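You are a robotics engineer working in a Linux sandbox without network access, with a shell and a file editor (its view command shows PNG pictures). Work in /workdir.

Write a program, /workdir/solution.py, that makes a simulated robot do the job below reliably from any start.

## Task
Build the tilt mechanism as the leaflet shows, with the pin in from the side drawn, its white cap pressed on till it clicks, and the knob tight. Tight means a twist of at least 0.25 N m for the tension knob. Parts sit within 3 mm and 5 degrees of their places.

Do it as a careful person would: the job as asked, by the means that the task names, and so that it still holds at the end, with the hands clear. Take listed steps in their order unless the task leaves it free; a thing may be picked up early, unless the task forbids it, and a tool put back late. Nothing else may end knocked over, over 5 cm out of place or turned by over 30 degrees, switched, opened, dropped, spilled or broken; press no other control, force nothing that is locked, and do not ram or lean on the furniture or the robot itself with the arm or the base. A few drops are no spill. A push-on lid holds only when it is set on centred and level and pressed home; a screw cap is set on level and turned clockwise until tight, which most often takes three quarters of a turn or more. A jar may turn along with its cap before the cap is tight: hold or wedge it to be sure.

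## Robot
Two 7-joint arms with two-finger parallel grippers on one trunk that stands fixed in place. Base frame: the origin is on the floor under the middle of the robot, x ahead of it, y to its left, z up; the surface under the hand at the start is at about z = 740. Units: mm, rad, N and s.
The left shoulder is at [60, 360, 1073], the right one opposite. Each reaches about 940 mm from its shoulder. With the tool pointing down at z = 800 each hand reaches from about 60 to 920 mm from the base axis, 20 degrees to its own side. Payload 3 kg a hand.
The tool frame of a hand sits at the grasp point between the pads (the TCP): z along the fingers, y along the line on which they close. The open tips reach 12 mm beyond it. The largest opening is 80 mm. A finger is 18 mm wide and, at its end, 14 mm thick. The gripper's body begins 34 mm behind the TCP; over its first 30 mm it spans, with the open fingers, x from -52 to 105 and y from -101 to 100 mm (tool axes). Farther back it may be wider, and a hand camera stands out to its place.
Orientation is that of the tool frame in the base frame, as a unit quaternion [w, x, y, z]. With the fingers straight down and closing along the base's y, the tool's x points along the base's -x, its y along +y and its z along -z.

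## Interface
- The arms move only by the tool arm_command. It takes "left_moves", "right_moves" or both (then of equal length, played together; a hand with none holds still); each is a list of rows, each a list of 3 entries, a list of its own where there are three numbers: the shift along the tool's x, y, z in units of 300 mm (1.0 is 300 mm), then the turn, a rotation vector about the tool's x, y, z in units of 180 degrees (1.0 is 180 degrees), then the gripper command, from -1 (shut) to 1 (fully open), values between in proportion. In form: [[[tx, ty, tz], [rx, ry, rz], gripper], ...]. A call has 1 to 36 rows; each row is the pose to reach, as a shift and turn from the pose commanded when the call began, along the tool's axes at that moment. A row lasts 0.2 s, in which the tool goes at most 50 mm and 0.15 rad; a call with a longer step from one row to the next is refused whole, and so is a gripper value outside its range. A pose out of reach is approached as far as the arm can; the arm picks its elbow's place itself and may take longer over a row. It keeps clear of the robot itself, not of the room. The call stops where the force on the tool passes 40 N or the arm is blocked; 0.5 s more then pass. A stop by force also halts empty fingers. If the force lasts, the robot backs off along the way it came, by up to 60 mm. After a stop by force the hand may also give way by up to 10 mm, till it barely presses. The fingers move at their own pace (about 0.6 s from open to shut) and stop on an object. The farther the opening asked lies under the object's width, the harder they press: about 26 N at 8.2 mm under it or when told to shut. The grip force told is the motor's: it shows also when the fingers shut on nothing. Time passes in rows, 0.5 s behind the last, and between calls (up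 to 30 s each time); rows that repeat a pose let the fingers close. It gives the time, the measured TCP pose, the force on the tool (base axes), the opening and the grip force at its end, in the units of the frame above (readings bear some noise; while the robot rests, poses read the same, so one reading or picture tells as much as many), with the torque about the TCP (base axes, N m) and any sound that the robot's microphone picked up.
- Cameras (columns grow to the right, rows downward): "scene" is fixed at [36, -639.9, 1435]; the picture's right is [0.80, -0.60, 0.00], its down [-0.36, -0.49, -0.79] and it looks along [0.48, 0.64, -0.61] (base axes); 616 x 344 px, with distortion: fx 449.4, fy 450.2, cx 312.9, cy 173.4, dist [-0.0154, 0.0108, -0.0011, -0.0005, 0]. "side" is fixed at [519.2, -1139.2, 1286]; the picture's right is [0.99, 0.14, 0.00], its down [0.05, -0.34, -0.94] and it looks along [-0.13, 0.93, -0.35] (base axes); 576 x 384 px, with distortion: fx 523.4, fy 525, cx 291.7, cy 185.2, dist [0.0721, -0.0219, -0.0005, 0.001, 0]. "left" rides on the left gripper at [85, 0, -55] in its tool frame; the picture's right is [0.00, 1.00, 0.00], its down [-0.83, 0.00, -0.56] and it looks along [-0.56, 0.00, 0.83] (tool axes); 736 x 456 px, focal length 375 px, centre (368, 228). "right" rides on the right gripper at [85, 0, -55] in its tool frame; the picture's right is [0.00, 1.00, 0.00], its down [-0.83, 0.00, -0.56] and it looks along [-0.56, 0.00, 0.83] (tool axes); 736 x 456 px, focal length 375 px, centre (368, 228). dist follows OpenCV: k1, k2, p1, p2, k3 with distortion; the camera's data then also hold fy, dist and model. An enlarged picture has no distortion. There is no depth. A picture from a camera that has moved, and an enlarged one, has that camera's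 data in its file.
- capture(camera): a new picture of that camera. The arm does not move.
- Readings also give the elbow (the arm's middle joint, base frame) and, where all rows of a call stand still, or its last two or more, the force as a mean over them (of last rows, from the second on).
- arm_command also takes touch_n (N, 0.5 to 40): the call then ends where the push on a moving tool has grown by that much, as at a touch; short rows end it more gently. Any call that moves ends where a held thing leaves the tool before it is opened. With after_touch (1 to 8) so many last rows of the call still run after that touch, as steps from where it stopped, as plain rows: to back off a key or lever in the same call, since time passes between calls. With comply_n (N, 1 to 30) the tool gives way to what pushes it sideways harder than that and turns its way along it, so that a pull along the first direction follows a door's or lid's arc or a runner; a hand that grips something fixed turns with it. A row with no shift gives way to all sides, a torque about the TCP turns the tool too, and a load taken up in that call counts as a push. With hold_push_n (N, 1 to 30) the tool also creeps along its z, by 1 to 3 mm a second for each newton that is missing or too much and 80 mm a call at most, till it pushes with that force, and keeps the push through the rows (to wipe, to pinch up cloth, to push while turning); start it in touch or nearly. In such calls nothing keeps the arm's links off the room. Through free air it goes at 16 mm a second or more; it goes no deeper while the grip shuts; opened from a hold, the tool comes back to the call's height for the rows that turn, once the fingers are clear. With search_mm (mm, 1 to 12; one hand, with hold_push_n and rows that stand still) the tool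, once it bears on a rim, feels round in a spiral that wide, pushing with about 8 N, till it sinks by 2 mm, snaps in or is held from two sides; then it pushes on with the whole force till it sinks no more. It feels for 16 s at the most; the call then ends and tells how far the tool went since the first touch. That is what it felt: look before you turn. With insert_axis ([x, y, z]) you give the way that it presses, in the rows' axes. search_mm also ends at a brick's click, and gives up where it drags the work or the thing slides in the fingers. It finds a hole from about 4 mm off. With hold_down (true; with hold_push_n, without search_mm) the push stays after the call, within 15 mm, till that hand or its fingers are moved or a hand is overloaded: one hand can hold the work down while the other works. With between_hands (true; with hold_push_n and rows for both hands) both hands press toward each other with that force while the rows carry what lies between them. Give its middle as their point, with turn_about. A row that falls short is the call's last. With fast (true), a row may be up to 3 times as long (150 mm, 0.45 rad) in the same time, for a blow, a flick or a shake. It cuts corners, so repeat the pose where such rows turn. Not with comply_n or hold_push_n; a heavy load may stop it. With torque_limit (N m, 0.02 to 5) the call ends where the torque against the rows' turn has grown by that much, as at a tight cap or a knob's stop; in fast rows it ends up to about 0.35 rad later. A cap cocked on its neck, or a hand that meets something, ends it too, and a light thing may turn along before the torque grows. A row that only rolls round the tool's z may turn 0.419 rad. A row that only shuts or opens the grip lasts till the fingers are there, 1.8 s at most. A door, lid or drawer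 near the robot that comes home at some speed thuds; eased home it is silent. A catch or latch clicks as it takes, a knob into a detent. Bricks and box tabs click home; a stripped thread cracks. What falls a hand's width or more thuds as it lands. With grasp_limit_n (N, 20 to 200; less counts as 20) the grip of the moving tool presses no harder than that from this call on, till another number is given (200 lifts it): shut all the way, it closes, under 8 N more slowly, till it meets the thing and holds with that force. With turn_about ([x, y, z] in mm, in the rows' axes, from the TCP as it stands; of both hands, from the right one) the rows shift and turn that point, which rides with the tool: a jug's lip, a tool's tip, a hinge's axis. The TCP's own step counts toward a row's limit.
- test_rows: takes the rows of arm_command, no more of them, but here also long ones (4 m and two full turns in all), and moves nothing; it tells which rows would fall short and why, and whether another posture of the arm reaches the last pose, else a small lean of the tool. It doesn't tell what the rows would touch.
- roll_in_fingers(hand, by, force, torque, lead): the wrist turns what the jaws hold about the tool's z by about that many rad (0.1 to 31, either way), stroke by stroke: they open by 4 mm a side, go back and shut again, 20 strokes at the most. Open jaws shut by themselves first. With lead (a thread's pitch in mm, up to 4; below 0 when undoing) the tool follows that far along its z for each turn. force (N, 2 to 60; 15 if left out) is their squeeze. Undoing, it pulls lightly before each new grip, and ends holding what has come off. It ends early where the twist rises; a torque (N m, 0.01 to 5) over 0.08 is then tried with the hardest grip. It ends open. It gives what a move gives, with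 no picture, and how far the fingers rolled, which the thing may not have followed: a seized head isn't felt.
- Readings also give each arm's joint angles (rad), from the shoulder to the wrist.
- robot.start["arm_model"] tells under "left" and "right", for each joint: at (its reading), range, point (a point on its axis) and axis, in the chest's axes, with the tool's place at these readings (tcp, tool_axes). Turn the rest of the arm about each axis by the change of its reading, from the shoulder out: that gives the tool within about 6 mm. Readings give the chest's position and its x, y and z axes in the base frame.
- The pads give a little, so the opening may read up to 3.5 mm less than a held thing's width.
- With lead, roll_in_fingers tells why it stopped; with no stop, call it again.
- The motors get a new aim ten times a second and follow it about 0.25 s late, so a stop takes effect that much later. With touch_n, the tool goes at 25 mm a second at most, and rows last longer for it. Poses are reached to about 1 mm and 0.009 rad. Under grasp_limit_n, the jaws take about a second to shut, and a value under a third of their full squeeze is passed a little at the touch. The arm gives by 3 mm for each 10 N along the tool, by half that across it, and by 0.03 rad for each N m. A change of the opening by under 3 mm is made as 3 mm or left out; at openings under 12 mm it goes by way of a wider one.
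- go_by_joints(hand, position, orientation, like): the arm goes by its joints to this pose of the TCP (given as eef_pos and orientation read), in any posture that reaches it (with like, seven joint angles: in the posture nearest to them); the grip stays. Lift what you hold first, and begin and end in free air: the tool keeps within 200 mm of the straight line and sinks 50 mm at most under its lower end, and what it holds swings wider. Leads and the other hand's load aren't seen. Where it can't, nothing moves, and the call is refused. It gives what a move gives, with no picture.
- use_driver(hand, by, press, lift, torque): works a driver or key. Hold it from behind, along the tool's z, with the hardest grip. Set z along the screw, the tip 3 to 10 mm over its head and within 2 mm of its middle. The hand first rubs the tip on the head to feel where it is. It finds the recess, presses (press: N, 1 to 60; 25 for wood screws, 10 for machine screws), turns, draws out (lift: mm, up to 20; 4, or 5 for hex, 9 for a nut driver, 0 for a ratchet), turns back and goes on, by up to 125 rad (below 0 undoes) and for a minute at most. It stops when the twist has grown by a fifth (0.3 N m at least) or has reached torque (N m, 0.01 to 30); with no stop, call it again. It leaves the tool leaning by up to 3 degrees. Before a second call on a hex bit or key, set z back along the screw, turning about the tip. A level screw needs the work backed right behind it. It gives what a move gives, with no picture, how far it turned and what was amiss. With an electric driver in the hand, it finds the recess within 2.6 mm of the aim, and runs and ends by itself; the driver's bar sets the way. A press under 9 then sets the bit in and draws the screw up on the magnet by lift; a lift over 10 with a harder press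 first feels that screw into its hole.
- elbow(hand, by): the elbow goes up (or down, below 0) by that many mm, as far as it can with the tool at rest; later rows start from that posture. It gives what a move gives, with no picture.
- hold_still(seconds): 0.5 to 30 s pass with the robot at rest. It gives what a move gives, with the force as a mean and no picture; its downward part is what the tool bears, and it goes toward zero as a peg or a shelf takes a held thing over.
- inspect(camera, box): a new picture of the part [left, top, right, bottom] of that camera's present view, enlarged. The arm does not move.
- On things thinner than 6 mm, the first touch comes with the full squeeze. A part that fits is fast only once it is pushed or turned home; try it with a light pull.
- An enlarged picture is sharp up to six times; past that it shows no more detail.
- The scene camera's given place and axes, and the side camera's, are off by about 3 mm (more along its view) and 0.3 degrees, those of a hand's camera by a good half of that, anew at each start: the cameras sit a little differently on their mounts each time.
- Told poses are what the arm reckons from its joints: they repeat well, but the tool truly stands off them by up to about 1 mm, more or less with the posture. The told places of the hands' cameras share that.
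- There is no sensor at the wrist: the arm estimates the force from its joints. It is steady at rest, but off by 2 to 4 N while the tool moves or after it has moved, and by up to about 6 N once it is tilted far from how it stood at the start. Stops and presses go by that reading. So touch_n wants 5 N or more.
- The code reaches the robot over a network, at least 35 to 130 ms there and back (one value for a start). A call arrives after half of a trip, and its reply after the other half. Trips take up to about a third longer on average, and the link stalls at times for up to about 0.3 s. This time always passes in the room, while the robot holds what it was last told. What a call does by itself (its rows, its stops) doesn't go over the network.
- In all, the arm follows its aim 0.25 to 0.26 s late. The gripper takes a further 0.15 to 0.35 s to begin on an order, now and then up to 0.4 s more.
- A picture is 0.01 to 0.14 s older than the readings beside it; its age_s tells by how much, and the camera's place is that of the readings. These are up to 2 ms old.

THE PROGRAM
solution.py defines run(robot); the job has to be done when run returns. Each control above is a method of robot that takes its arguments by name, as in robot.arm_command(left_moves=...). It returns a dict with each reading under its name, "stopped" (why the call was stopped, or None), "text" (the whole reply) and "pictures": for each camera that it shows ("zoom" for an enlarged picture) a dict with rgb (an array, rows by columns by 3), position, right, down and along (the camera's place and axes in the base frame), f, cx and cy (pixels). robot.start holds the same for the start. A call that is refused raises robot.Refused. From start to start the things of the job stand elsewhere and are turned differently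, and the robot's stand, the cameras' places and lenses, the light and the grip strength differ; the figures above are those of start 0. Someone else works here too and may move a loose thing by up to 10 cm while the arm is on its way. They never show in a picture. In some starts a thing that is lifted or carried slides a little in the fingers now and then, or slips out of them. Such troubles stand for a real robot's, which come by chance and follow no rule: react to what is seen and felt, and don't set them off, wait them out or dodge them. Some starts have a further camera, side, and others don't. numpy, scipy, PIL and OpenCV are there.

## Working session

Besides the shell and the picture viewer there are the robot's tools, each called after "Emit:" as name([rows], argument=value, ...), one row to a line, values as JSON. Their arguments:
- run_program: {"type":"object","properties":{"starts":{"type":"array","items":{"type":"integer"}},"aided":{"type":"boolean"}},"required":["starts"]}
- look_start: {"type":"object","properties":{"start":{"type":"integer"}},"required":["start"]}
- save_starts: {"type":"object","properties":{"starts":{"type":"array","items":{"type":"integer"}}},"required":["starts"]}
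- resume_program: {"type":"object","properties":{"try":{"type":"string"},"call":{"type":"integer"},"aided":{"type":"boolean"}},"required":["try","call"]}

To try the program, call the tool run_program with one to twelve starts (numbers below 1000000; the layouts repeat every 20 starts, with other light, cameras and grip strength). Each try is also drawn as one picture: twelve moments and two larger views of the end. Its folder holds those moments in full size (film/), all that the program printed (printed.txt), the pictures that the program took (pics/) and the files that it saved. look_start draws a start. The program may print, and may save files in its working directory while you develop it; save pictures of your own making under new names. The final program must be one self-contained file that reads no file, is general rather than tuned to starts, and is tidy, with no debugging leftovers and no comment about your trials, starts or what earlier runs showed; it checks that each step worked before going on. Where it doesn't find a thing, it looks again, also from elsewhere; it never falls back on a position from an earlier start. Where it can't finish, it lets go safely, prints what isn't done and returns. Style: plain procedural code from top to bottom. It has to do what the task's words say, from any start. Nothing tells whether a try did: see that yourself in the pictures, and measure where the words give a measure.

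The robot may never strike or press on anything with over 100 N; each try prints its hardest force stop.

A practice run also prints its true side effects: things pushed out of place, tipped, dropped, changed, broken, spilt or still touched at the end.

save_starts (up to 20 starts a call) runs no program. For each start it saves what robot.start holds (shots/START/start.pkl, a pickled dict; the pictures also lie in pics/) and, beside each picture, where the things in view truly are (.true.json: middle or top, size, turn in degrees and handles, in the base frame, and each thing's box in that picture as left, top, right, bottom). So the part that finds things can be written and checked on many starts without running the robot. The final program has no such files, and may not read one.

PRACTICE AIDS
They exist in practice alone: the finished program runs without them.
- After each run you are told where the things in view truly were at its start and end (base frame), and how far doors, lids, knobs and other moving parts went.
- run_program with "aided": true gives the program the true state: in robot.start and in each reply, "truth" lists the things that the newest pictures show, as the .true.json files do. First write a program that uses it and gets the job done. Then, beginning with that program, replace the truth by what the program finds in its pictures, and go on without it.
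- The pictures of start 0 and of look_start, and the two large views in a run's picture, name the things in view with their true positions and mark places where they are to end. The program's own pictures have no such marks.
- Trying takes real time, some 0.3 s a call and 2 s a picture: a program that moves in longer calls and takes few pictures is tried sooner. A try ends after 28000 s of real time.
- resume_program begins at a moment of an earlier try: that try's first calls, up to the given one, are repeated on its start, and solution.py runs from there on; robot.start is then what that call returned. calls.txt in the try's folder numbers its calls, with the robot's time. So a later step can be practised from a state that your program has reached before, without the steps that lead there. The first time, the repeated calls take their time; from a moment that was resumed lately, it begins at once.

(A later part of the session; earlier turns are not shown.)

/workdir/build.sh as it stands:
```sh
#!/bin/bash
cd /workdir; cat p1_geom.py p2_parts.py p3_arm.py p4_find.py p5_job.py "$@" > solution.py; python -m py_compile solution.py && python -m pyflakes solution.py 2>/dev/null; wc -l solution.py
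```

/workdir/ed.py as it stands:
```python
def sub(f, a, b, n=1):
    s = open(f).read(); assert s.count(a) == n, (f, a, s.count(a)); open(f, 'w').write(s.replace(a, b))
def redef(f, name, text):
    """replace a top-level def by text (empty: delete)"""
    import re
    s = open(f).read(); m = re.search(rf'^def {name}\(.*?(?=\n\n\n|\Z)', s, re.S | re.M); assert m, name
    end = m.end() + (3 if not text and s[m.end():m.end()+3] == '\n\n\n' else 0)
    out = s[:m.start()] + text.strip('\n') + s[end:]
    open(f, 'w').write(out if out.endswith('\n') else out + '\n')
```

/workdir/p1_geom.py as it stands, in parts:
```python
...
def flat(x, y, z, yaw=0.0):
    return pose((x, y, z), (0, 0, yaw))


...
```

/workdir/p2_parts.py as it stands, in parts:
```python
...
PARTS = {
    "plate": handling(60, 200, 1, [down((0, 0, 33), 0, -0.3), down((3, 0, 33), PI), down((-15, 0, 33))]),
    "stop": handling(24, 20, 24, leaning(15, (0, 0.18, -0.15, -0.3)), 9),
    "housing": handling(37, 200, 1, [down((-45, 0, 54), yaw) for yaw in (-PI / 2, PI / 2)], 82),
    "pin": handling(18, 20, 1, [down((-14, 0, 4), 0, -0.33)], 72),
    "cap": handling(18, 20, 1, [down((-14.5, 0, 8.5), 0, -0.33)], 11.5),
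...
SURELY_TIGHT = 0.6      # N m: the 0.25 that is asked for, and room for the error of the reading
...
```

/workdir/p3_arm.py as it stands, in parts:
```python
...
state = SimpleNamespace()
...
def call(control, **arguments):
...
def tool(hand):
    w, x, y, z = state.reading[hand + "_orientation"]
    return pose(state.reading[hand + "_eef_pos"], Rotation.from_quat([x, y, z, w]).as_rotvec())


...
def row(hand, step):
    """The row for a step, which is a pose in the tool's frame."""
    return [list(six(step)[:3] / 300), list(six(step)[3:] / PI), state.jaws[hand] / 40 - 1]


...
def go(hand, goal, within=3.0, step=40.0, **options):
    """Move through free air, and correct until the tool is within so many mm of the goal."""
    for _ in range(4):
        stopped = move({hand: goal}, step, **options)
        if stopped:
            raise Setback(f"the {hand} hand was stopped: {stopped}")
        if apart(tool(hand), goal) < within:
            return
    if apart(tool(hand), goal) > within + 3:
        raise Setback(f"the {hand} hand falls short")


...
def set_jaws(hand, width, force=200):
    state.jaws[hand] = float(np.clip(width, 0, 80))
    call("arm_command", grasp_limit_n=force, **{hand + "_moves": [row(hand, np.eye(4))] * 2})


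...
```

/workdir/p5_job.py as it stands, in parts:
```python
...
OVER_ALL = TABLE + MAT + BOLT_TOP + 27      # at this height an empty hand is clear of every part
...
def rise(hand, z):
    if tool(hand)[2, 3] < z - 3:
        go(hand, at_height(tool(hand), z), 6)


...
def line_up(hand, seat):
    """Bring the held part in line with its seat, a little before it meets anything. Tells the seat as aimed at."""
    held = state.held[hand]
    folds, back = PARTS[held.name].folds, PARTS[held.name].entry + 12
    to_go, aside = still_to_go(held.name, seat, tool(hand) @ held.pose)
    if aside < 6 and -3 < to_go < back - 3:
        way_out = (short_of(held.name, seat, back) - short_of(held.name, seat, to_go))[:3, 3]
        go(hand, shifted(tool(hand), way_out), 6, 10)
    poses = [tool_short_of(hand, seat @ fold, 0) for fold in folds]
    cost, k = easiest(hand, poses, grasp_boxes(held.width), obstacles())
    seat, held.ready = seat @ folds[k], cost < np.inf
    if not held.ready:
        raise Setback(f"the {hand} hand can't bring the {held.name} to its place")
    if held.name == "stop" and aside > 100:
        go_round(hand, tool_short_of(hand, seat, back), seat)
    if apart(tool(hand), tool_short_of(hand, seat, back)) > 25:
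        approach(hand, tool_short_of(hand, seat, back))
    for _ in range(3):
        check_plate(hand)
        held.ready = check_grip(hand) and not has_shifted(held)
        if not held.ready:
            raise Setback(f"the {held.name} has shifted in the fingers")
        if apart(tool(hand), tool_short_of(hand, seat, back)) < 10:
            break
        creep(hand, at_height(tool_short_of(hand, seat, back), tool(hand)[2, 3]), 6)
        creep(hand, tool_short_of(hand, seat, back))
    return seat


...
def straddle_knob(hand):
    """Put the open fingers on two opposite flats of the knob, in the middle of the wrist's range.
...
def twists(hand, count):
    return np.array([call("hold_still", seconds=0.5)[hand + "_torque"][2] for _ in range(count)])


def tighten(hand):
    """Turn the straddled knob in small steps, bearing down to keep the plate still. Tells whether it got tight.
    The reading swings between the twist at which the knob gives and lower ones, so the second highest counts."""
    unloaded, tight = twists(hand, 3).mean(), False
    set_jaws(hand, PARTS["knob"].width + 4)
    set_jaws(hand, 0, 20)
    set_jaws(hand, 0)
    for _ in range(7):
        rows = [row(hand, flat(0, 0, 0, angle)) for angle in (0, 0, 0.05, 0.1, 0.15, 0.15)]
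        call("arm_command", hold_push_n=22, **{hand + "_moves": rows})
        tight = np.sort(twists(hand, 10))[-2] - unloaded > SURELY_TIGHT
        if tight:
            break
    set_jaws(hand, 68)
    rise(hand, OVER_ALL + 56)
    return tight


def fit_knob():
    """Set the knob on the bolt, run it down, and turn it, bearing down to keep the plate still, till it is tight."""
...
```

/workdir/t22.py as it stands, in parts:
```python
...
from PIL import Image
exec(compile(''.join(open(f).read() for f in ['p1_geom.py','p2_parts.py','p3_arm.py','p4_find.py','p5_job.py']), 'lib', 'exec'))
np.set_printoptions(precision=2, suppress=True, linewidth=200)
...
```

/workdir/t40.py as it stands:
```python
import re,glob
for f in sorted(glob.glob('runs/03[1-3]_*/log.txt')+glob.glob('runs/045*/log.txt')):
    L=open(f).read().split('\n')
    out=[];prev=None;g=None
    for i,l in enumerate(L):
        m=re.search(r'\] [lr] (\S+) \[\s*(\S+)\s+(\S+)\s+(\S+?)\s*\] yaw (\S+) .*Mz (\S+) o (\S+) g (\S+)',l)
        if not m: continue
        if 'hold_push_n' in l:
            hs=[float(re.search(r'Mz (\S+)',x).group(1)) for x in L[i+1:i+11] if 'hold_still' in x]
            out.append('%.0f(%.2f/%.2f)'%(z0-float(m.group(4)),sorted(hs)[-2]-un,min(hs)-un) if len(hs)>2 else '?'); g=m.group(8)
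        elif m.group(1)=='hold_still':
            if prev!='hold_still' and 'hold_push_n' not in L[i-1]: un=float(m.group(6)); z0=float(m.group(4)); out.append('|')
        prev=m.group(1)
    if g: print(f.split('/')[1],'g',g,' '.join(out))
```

```bash
cd /workdir && cat > /tmp/e.py <<'E'
from ed import *
redef('p5_job.py','tighten','''def tighten(hand):
    """Turn the straddled knob in small steps, bearing down to keep the plate still, till it is tight or the pads slide.
    Tells whether it got tight. The reading swings between the twist at which the knob gives and lower ones,
    so the second highest counts."""
    unloaded, height, tight = twists(hand, 3).mean(), tool(hand)[2, 3], False
    set_jaws(hand, PARTS["knob"].width + 4)
    set_jaws(hand, 0, 20)
    set_jaws(hand, 0)
    push = float(np.clip(0.8 * state.reading[hand + "_finger_force"], 14, 22))
    for _ in range(7):
        rows = [row(hand, flat(0, 0, 0, angle)) for angle in (0, 0, 0.05, 0.1, 0.15, 0.15)]
        call("arm_command", hold_push_n=push, **{hand + "_moves": rows})
        tight = np.sort(twists(hand, 10))[-2] - unloaded > SURELY_TIGHT
        if tight or tool(hand)[2, 3] < height - 5:
            break
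    set_jaws(hand, 68)
    rise(hand, OVER_ALL + 56)
    return tight
''')
sub('p5_job.py','''    for _ in range(3):
        if straddle_knob(hand) > 2:''','''    for _ in range(4):
        if straddle_knob(hand) > 2:''')
E
cp /tmp/e.py ./e_tmp.py && python e_tmp.py && rm e_tmp.py && awk 'length>120' p?_*.py; cat inject.py; cat t39.py
```

```text
# ================= development only: practice drops.  /workdir/inject.txt: one line per run, "name:phase[:share] ... [stop=N]"
import fcntl, inspect
with open("/workdir/inject.txt", "r+") as _f:
    fcntl.flock(_f, fcntl.LOCK_EX)
    _lines = _f.read().strip().split("\n")
    _f.seek(0); _f.truncate(); _f.write("\n".join(_lines[1:]) + "\n")
_todo = [w.split(":") for w in _lines[0].split() if ":" in w]
print("INJECT", _lines[0])
for w in _lines[0].split():
    if w.startswith("stop="):
        STEPS[:] = STEPS[:int(w[5:])]
    if w == "noturn":
        def straddle_knob(hand):
            raise SystemExit
_follow = follow


def follow(ways, **options):
    names = [f.function for f in inspect.stack()[1:6]]
    phase = ("lift" if "rise" in names else "mid" if names[0] == "travel" else
             "hover" if "creep" in names else "low" if names[0] == "move" and names[1] in ("lower_onto", "slide_in") else "")
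    for hand, poses in ways.items():
        job = next((j for j in _todo if hand in state.held and j[0] == state.held[hand].name and j[1] == phase), None)
        if job and "clear_hands" not in names and not ("go_round" in names and "lastleg" in _lines[0]):
            _todo.remove(job)
            log("##### INJECT", job)
            k = max(1, int(len(poses) * float((job + [0.5])[2])))
            held = state.held.pop(hand)
            if k > 1:
                _follow({hand: poses[:k - 1]}, **options)
            if len(job) > 3:
                back = tool(hand)
                move({hand: shifted(back @ pose(turn=(0, -float(job[3]), 0)), (0, 0, 25))})
                set_jaws(hand, opening(hand) + 20)
                move({hand: shifted(tool(hand), (0, 0, 40))})
                move({hand: shifted(back, (0, 0, 60))})
            else:
                state.jaws[hand] = min(80, opening(hand) + 8)
                _follow({hand: (poses[k - 1:] + poses[-1:] * 3)[:3]}, **options)
            state.slipped[held.name] = hand, tool(hand) @ held.pose
            raise Setback(f"the {held.name} was dropped for practice")
    return _follow(ways, **options)
exec(open('t22.py').read().split("if __name__")[0])
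def show(p, name):
    G = p.place @ p.grip
    print("  plan", name, p.hand, "ready" if p.ready else "RELAY", "cost %.2f" % p.cost, p.place[:3, 3], "gap %.1f" % clearance(G, grasp_boxes(p.width, 4), obstacles(but=p.place)), "w", p.width, "yaw %.0f" % np.degrees(np.arctan2(-G[0, 1], G[1, 1])), "tilt %.2f" % np.arcsin(G[2, 0]), "last", p.last_tilt, 'up then', (down((0, 0, 0), 0, p.last_tilt or 0) @ inv(p.grip))[2, :3])
run = 'runs/043_start367'
st = max(int(f.split('_')[-1][:-4]) for f in glob.glob(run + '/state_*.pkl')); vars(state).update(pickle.load(open(f'{run}/state_{st}.pkl', 'rb')))
allz = sorted(glob.glob(run + '/pics/*_zoom.png'), key=lambda f: int(f.split('/')[-1].split('_')[0]))
for k, at in ((195, (493.52, -294.39, 767.2)), (197, (493.16, -293.35, 767.17)), (200, (493.16, -293.35, 767.17)), (220, (498.12, -288.43, 767.21)), (198, (493.16, -293.35, 767.17))):
    v = make_view(load(allz[k - 1]))
    print(k, [(np.round(m[0][2, 3], 1), round(m[1], 2), m[2]) for m in (fit([v], SHAPES['cover'], T, [3, 3, 1.5, .004, .004, 0], (), 6) for T in (pose(at, (PI, 0, 0)), pose(np.add(at, (0, 0, -27)))))])
state.places['cover'] = [pose((493.16, -293.35, 767.17), (PI, 0, 0))]
show(plan_pick('cover', plate() @ SEATS['cover'], PARTS['cover'].grips, SIDE), 'cover')
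state.places['cover'] = [flat(493.16, -293.35, 764.17, 0.4) @ pose(turn=(0, PI / 2 + 0.09, 0))]
show(plan_pick('cover', plate() @ SEATS['cover'], PARTS['cover'].grips, SIDE), 'cover')
run = 'runs/043_start357'
st = max(int(f.split('_')[-1][:-4]) for f in glob.glob(run + '/state_*.pkl')); vars(state).update(pickle.load(open(f'{run}/state_{st}.pkl', 'rb')))
allp = sorted(glob.glob(run + '/pics/*.png'), key=lambda f: int(f.split('/')[-1].split('_')[0])); allz = [f for f in allp if 'zoom' in f]
for k in (159, 164, 165, 169, 171, 174):
    fn = allz[k - 1]; wf = [f for f in allp[:allp.index(fn)] if 'zoom' not in f][-1]; hand = wf.split('_')[-1][:-4]
    w = make_view(load(wf)); w['hand'] = [(fingers(80), w['T'] @ inv(state.cameras[hand].mount))]
    w['labels'] = colour_map(w, state.grey[hand]); blank_leaflet(w)
    v = make_view(load(fn))
    for point in patches(w, 'knob'):
        if length(point[:2] - plate()[:2, 3]) > 150: continue
        ray = (w['T'][:3, 3] - point) / (w['T'][2, 3] - point[2]); t0 = time.time()
        starts = [*tumbles('knob', point, ray), *hanging('knob', point, ray)]; t1 = time.time()
        others = [(s, A) for s, A in things() if length(A[:3, 3] - point) < 150]
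        res = sorted((fit([v], SHAPES['knob'], T, [15, 15, 15, .2, .2, .17], others, 8) for T in starts), key=lambda m: -m[1] ** 3 * m[2])
        print(k, point, len(starts), ['%.2f/%d' % o[1:] for o in res[:3]], apply(res[0][0], MIDDLES['knob']), res[0][0][2, :3], '%.1f %.1f s' % (t1 - t0, time.time() - t1))
        if res[0][1] > 0.6: best = res[0][0]
state.places['knob'] = [best]
show(plan_pick('knob', plate() @ SEATS['knob'], PARTS['knob'].grips[:1], SIDE), 'knob')
```

```bash
cd /workdir && ./build.sh debug.py inject.py stress.py && cat > inject.txt <<'E'
cover*3*1*0.9
cover*3*1*0.9
cover*2*1*0.85 knob*1*1*0.8
cup*2*1*0.85 cover*1*1*0.9
cover*1*1*0.3 knob*2*1*0.85
spring*2*1*0.85 cover*1*1*0.9
E
```

```text
1963 solution.py
```

Emit:
run_program(starts=[409,367,357,413,416,418], aided=true)

```text
start 409: the program ran to its end; ended at 788 s after 545 calls; force stops 0; side effects: none; picture: runs/046_start409/film.png
truly, at the start (base frame, mm): seat plate middle [592.0, 93.0, 791.0], turned 30.0 degrees; rubber stop middle [471.0, 365.0, 745.0], turned -12.0 degrees; rubber stop middle [417.0, 161.0, 745.0], turned 126.0 degrees; rocker housing middle [591.0, 300.0, 770.0], turned -90.0 degrees; pivot pin middle [545.0, 402.0, 770.0], turned 0.0 degrees; spring cup middle [669.0, -88.0, 745.0], turned 128.0 degrees; tilt spring middle [524.0, -196.0, 760.0], turned 26.0 degrees; spring cover middle [409.0, -13.0, 753.0], turned -124.0 degrees; pin cap middle [457.0, -90.0, 769.0], turned 180.0 degrees; tension knob middle [638.0, -225.0, 754.0], turned 118.0 degrees
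truly, at the end (base frame, mm): seat plate middle [589.0, 92.0, 791.0], turned -90.0 degrees; rubber stop middle [523.0, 92.0, 752.0], turned -71.0 degrees; rubber stop middle [668.0, 92.0, 752.0], turned -178.0 degrees; rocker housing middle [595.0, 93.0, 787.0], turned -90.0 degrees; pivot pin middle [588.0, 93.0, 770.0], turned 0.0 degrees; spring cup middle [639.0, 92.0, 790.0], turned 128.0 degrees; tilt spring middle [639.0, 92.0, 808.0], turned 51.0 degrees; spring cover middle [639.0, 92.0, 817.0], turned 171.0 degrees; pin cap middle [588.0, 53.0, 770.0], turned -180.0 degrees; tension knob middle [639.0, 92.0, 845.0], turned -85.0 degrees
INJECT spring*2*1*0.85 cover*1*1*0.9
the housing: the housing has slipped out of the fingers
the spring: the spring is not in its seat
the spring: the spring is not in its seat
the cover: the cover is not in its seat
The tilt mechanism is built.

start 367: the program ran to its end; ended at 744 s after 561 calls; force stops 0; side effects: none; picture: runs/046_start367/film.png
truly, at the start (base frame, mm): seat plate middle [707.0, 149.0, 791.0], turned 75.0 degrees; rubber stop middle [704.0, 441.0, 745.0], turned -51.0 degrees; rubber stop middle [487.0, 124.0, 745.0], turned -116.0 degrees; rocker housing middle [543.0, 406.0, 770.0], turned 32.0 degrees; pivot pin middle [644.0, 452.0, 770.0], turned 0.0 degrees; spring cup middle [630.0, -291.0, 745.0], turned -117.0 degrees; tilt spring middle [568.0, -117.0, 760.0], turned -108.0 degrees; spring cover middle [774.0, -59.0, 753.0], turned -67.0 degrees; pin cap middle [557.0, -40.0, 769.0], turned 180.0 degrees; tension knob middle [677.0, -128.0, 754.0], turned 69.0 degrees
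truly, at the end (base frame, mm): seat plate middle [625.0, 85.0, 791.0], turned -90.0 degrees; rubber stop middle [558.0, 86.0, 752.0], turned -95.0 degrees; rubber stop middle [703.0, 85.0, 752.0], turned -86.0 degrees; rocker housing middle [631.0, 85.0, 787.0], turned -90.0 degrees; pivot pin middle [625.0, 86.0, 770.0], turned 0.0 degrees; spring cup middle [675.0, 84.0, 790.0], turned -102.0 degrees; tilt spring middle [676.0, 85.0, 808.0], turned -123.0 degrees; spring cover middle [950.0, -323.0, 763.0], turned -143.0 degrees; pin cap middle [625.0, 46.0, 770.0], turned 180.0 degrees; tension knob middle [677.0, -128.0, 754.0], turned 69.0 degrees; leaflet middle [1004.0, 70.0, 873.0], turned -94.0 degrees
INJECT cover*3*1*0.9
the cover: the cover is not in its seat
the cover: neither hand can take the cover
the cover: neither hand can take the cover
the cover: neither hand can take the cover
the cover: neither hand can take the cover
the cover: neither hand can take the cover
the cover: neither hand can take the cover
the cover: neither hand can take the cover
the cover: neither hand can take the cover
the cover: neither hand can take the cover
the cover: neither hand can take the cover
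the cover: neither hand can take the cover

start 357: the program ran to its end; ended at 1190 s after 757 calls; force stops 0; side effects: none; picture: runs/046_start357/film.png
truly, at the start (base frame, mm): seat plate middle [591.0, 142.0, 791.0], turned -178.0 degrees; rubber stop middle [495.0, 381.0, 745.0], turned 14.0 degrees; rubber stop middle [724.0, 396.0, 745.0], turned 51.0 degrees; rocker housing middle [636.0, 291.0, 770.0], turned -91.0 degrees; pivot pin middle [594.0, 402.0, 770.0], turned 0.0 degrees; spring cup middle [606.0, -145.0, 745.0], turned -138.0 degrees; tilt spring middle [759.0, -154.0, 760.0], turned 19.0 degrees; spring cover middle [483.0, -235.0, 753.0], turned 155.0 degrees; pin cap middle [507.0, -90.0, 769.0], turned 180.0 degrees; tension knob middle [451.0, 17.0, 754.0], turned 82.0 degrees
truly, at the end (base frame, mm): seat plate middle [614.0, 72.0, 791.0], turned -90.0 degrees; rubber stop middle [693.0, 72.0, 752.0], turned 45.0 degrees; rubber stop middle [547.0, 71.0, 752.0], turned 12.0 degrees; rocker housing middle [620.0, 72.0, 787.0], turned -90.0 degrees; pivot pin middle [613.0, 73.0, 770.0], turned 0.0 degrees; spring cup middle [664.0, 71.0, 790.0], turned -139.0 degrees; tilt spring middle [665.0, 71.0, 808.0], turned 27.0 degrees; spring cover middle [664.0, 71.0, 817.0], turned -47.0 degrees; pin cap middle [614.0, 32.0, 770.0], turned -180.0 degrees; tension knob middle [664.0, 72.0, 845.0], turned -130.0 degrees
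INJECT cover*3*1*0.9
the second rubber stop: the stop has slipped out of the fingers
the cup: the cup has slipped out of the fingers
the cover: the cover is not in its seat
the cover: the cover is not in its seat
the cover: the cover is not in its seat
the cover: the cover has slipped out of the fingers
the cover: the cover has slipped out of the fingers
The tilt mechanism is built.

start 413: the program ran to its end; ended at 793 s after 526 calls; force stops 0; side effects: none; picture: runs/046_start413/film.png
truly, at the start (base frame, mm): seat plate middle [582.0, -53.0, 791.0], turned -174.0 degrees; rubber stop middle [448.0, 99.0, 745.0], turned 24.0 degrees; rubber stop middle [620.0, 154.0, 745.0], turned 34.0 degrees; rocker housing middle [710.0, 261.0, 770.0], turned -64.0 degrees; pivot pin middle [594.0, 302.0, 770.0], turned 0.0 degrees; spring cup middle [681.0, -368.0, 745.0], turned 69.0 degrees; tilt spring middle [559.0, -275.0, 760.0], turned -160.0 degrees; spring cover middle [476.0, -309.0, 753.0], turned 141.0 degrees; pin cap middle [507.0, -190.0, 769.0], turned 180.0 degrees; tension knob middle [710.0, -269.0, 754.0], turned 119.0 degrees
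truly, at the end (base frame, mm): seat plate middle [639.0, -6.0, 791.0], turned -90.0 degrees; rubber stop middle [718.0, -7.0, 752.0], turned 115.0 degrees; rubber stop middle [573.0, -5.0, 752.0], turned 19.0 degrees; rocker housing middle [645.0, -6.0, 787.0], turned -91.0 degrees; pivot pin middle [638.0, -5.0, 770.0], turned 0.0 degrees; spring cup middle [689.0, -7.0, 790.0], turned 98.0 degrees; tilt spring middle [689.0, -7.0, 808.0], turned -153.0 degrees; spring cover middle [688.0, -6.0, 817.0], turned 165.0 degrees; pin cap middle [638.0, -46.0, 770.0], turned 180.0 degrees; tension knob middle [689.0, -7.0, 845.0], turned 167.0 degrees
INJECT cover*1*1*0.3 knob*2*1*0.85
the knob: the knob is not in its seat
the knob: the knob is not in its seat
The tilt mechanism is built.

start 416: the program ran to its end; ended at 979 s after 619 calls; force stops 0; side effects: none; picture: runs/046_start416/film.png
truly, at the start (base frame, mm): seat plate middle [640.0, -105.0, 791.0], turned 172.0 degrees; rubber stop middle [518.0, -62.0, 745.0], turned -173.0 degrees; rubber stop middle [726.0, 79.0, 745.0], turned -10.0 degrees; rocker housing middle [737.0, 198.0, 770.0], turned 13.0 degrees; pivot pin middle [645.0, 252.0, 770.0], turned 0.0 degrees; spring cup middle [612.0, -351.0, 745.0], turned 90.0 degrees; tilt spring middle [496.0, -360.0, 760.0], turned 141.0 degrees; spring cover middle [849.0, -380.0, 753.0], turned -69.0 degrees; pin cap middle [557.0, -240.0, 769.0], turned 180.0 degrees; tension knob middle [793.0, -224.0, 754.0], turned 159.0 degrees
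truly, at the end (base frame, mm): seat plate middle [649.0, -28.0, 791.0], turned -90.0 degrees; rubber stop middle [728.0, -29.0, 752.0], turned 170.0 degrees; rubber stop middle [583.0, -27.0, 752.0], turned -9.0 degrees; rocker housing middle [654.0, -28.0, 787.0], turned -91.0 degrees; pivot pin middle [648.0, -27.0, 770.0], turned 0.0 degrees; spring cup middle [698.0, -29.0, 790.0], turned 119.0 degrees; tilt spring middle [698.0, -28.0, 808.0], turned 159.0 degrees; spring cover middle [699.0, -28.0, 817.0], turned -125.0 degrees; pin cap middle [648.0, -68.0, 770.0], turned 180.0 degrees; tension knob middle [699.0, -28.0, 845.0], turned -148.0 degrees
INJECT cover*2*1*0.85 knob*1*1*0.8
the cover: the cover is not in its seat
the knob: the knob is not under the hand
the knob: the knob is not in its seat
The tilt mechanism is built.

start 418: the program ran to its end; ended at 909 s after 564 calls; force stops 0; side effects: none; picture: runs/046_start418/film.png
truly, at the start (base frame, mm): seat plate middle [635.0, 117.0, 791.0], turned 90.0 degrees; rubber stop middle [614.0, -1.0, 745.0], turned 148.0 degrees; rubber stop middle [650.0, 344.0, 745.0], turned 145.0 degrees; rocker housing middle [742.0, 403.0, 770.0], turned -9.0 degrees; pivot pin middle [594.0, 452.0, 770.0], turned 0.0 degrees; spring cup middle [643.0, -133.0, 745.0], turned 149.0 degrees; tilt spring middle [466.0, 6.0, 760.0], turned -159.0 degrees; spring cover middle [746.0, -159.0, 753.0], turned -75.0 degrees; pin cap middle [507.0, -40.0, 769.0], turned 180.0 degrees; tension knob middle [546.0, -173.0, 754.0], turned -85.0 degrees
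truly, at the end (base frame, mm): seat plate middle [570.0, 123.0, 791.0], turned -90.0 degrees; rubber stop middle [504.0, 124.0, 752.0], turned 121.0 degrees; rubber stop middle [650.0, 122.0, 752.0], turned 159.0 degrees; rocker housing middle [577.0, 123.0, 787.0], turned -91.0 degrees; pivot pin middle [571.0, 124.0, 770.0], turned -1.0 degrees; spring cup middle [620.0, 122.0, 790.0], turned -165.0 degrees; tilt spring middle [621.0, 122.0, 808.0], turned -112.0 degrees; spring cover middle [621.0, 122.0, 817.0], turned -168.0 degrees; pin cap middle [570.0, 84.0, 770.0], turned 179.0 degrees; tension knob middle [620.0, 123.0, 845.0], turned 48.0 degrees
INJECT cup*2*1*0.85 cover*1*1*0.9
the cup: the cup is not in its seat
the cup: the cup is not in its seat
the cover: the cover is not in its seat
The tilt mechanism is built.
```

```bash
cd /workdir && sed -i "s#runs/03\[1-3\]_\*/log.txt')+glob.glob('runs/045\*#runs/046_*/log.txt')+glob.glob('runs/047*#" t40.py && python t40.py; python sr.py 046; python kl.py 046_start367 "plan\|see\|SETBACK\|INJECT" 0 400 | tail -30 | cut -c1-220
```

```text
046_start357 g 43.0 | 0(0.44/-0.14) 2(0.57/-0.34) 2(0.54/-0.50) 2(0.61/-0.63)
046_start409 g 19.8 | 1(0.19/0.03) 1(0.39/0.17) 2(0.28/-0.18) 2(0.32/-0.29) 2(0.43/-0.13) 2(0.71/-0.05)
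046_start413 g 35.8 | 0(0.46/-0.04) 1(0.59/-0.51) 1(0.58/-0.47) 1(0.68/-0.37)
046_start416 g 32.5 | 0(0.20/-0.08) 1(0.26/-0.43) 2(0.52/-0.46) 2(0.57/-0.61) 2(0.45/-0.61) 2(0.81/-0.61)
046_start418 g 38.2 | -0(0.31/-0.34) 1(0.52/-0.48) 1(0.57/-0.57) 1(0.79/-0.69)
046_start357 The tilt mechanism is built.
    -- @31 stop has slipped out of fing
    -- @74 cup has slipped out of finge
    cover 0.95 @92: [cover is not in its seat] lR12(z76 u0.7). l-0(z0 u1.0). 84 s
    cover 0.97 @103: [cover is not in its seat] lR12(z77 u0.6). l1(z0 u1.0). 97 s
    cover 0.93 @118: [cover is not in its seat] lR15(z28 u-0.1). l1(z0 u1.0) lR12(z24 u-0.1). [cover has slipped out of fin] lR11(z28 u-1.0). l1(z0 u1.0) rR13(z22 u-0.0) rR11(z24 u-0.1) [cover has slipped out of fin] lR11(z28 u-1.0). l1(z0 u1.0) rR13(z24 u-0.1). r2(z0 u1.0). 381 s
046_start367 the cover: neither hand can take the cover
    cover 0.9 @82: [cover is not in its seat] [neither hand can take cover] [neither hand can take cover] [neither hand can take cover] [neither hand can take cover] [neither hand can take cover] [neither hand can take cover] [neither hand can take cover] [neither hand can take cover] [neither hand can take cover] [neither hand can take cover] [neither hand can take cover] UNRESOLVED
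046_start409 The tilt mechanism is built.
    -- @38 housing has slipped out of f
    spring 0.94 @80: [spring is not in its seat] rR12(z13 u-0.0). r1(z-2 u1.0). 73 s
    spring 0.98 @92: [spring is not in its seat] rR12(z13 u0.0). r1(z-2 u1.0). 70 s
    cover 0.92 @109: [cover is not in its seat] l2(z46 u1.0). 48 s
046_start413 The tilt mechanism is built.
    cover 0.8 @82: r2(z2 u1.0). 38 s
    knob 0.95 @92: [knob is not in its seat] rR10(z9 u0.7). r1(z0 u1.0). 76 s
    knob 0.92 @104: [knob is not in its seat] rR16(z26 u-1.0). r1(z0 u1.0) rR12(z21 u-0.0). r1(z0 u1.0). 135 s
046_start416 The tilt mechanism is built.
    cover 0.87 @83: r4(z8 u1.0). 124 s
    cover 0.87 @104: [cover is not in its seat] rR12(z78 u0.7). r2(z0 u1.0). 83 s
    -- @121 knob is not under hand
    knob 0.86 @129: [knob is not in its seat] rR16(z32 u-1.0). r1(z0 u1.0) rR12(z22 u0.0). r1(z0 u1.0).. 158 s
046_start418 The tilt mechanism is built.
    cup 0.94 @70: [cup is not in its seat] lR20(z13 u-1.0). l2(z0 u1.0). 90 s
    cup 0.95 @81: [cup is not in its seat] lR13(z62 u0.3). l3(z0 u1.0). 84 s
    cover 0.96 @105: [cover is not in its seat] rR14(z34 u-1.0). r2(z0 u1.0) rR13(z24 u-0.1). r2(z0 u1.0). 142 sTraceback (most recent call last):
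  File "/workdir/kl.py", line 7, in <module>
    L = open(f).read(); L = L[L.index(pat):].split('\n')
                              ~~~~~~~^^^^^
ValueError: substring not found
```

View /workdir/runs/046_start367/film.png

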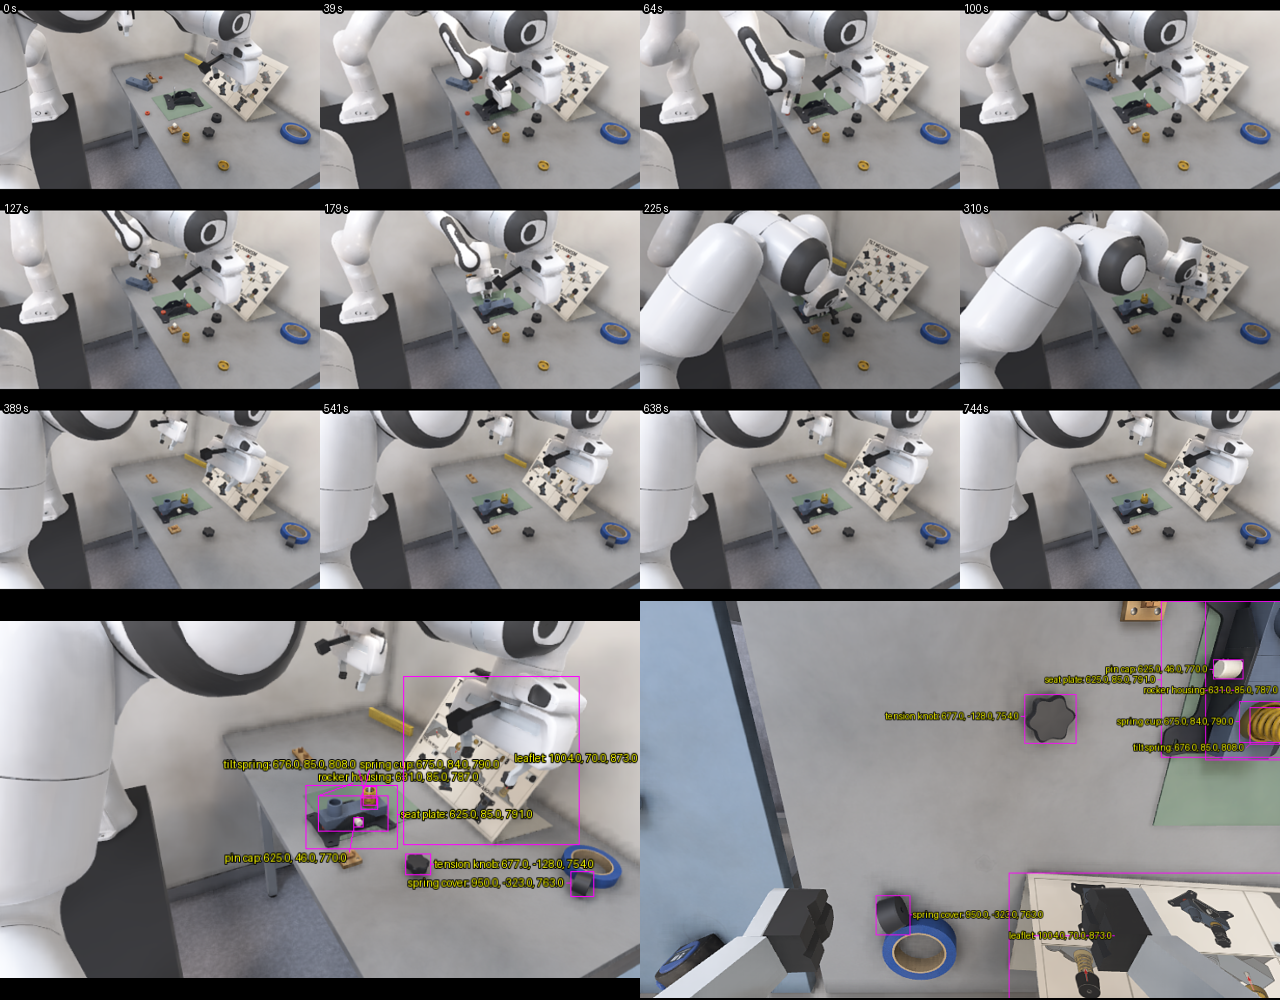

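```bash
cd /workdir && mkdir -p bak6 && cp p?_*.py bak6/ && ./build.sh debug.py
```

```text
1864 solution.py
```

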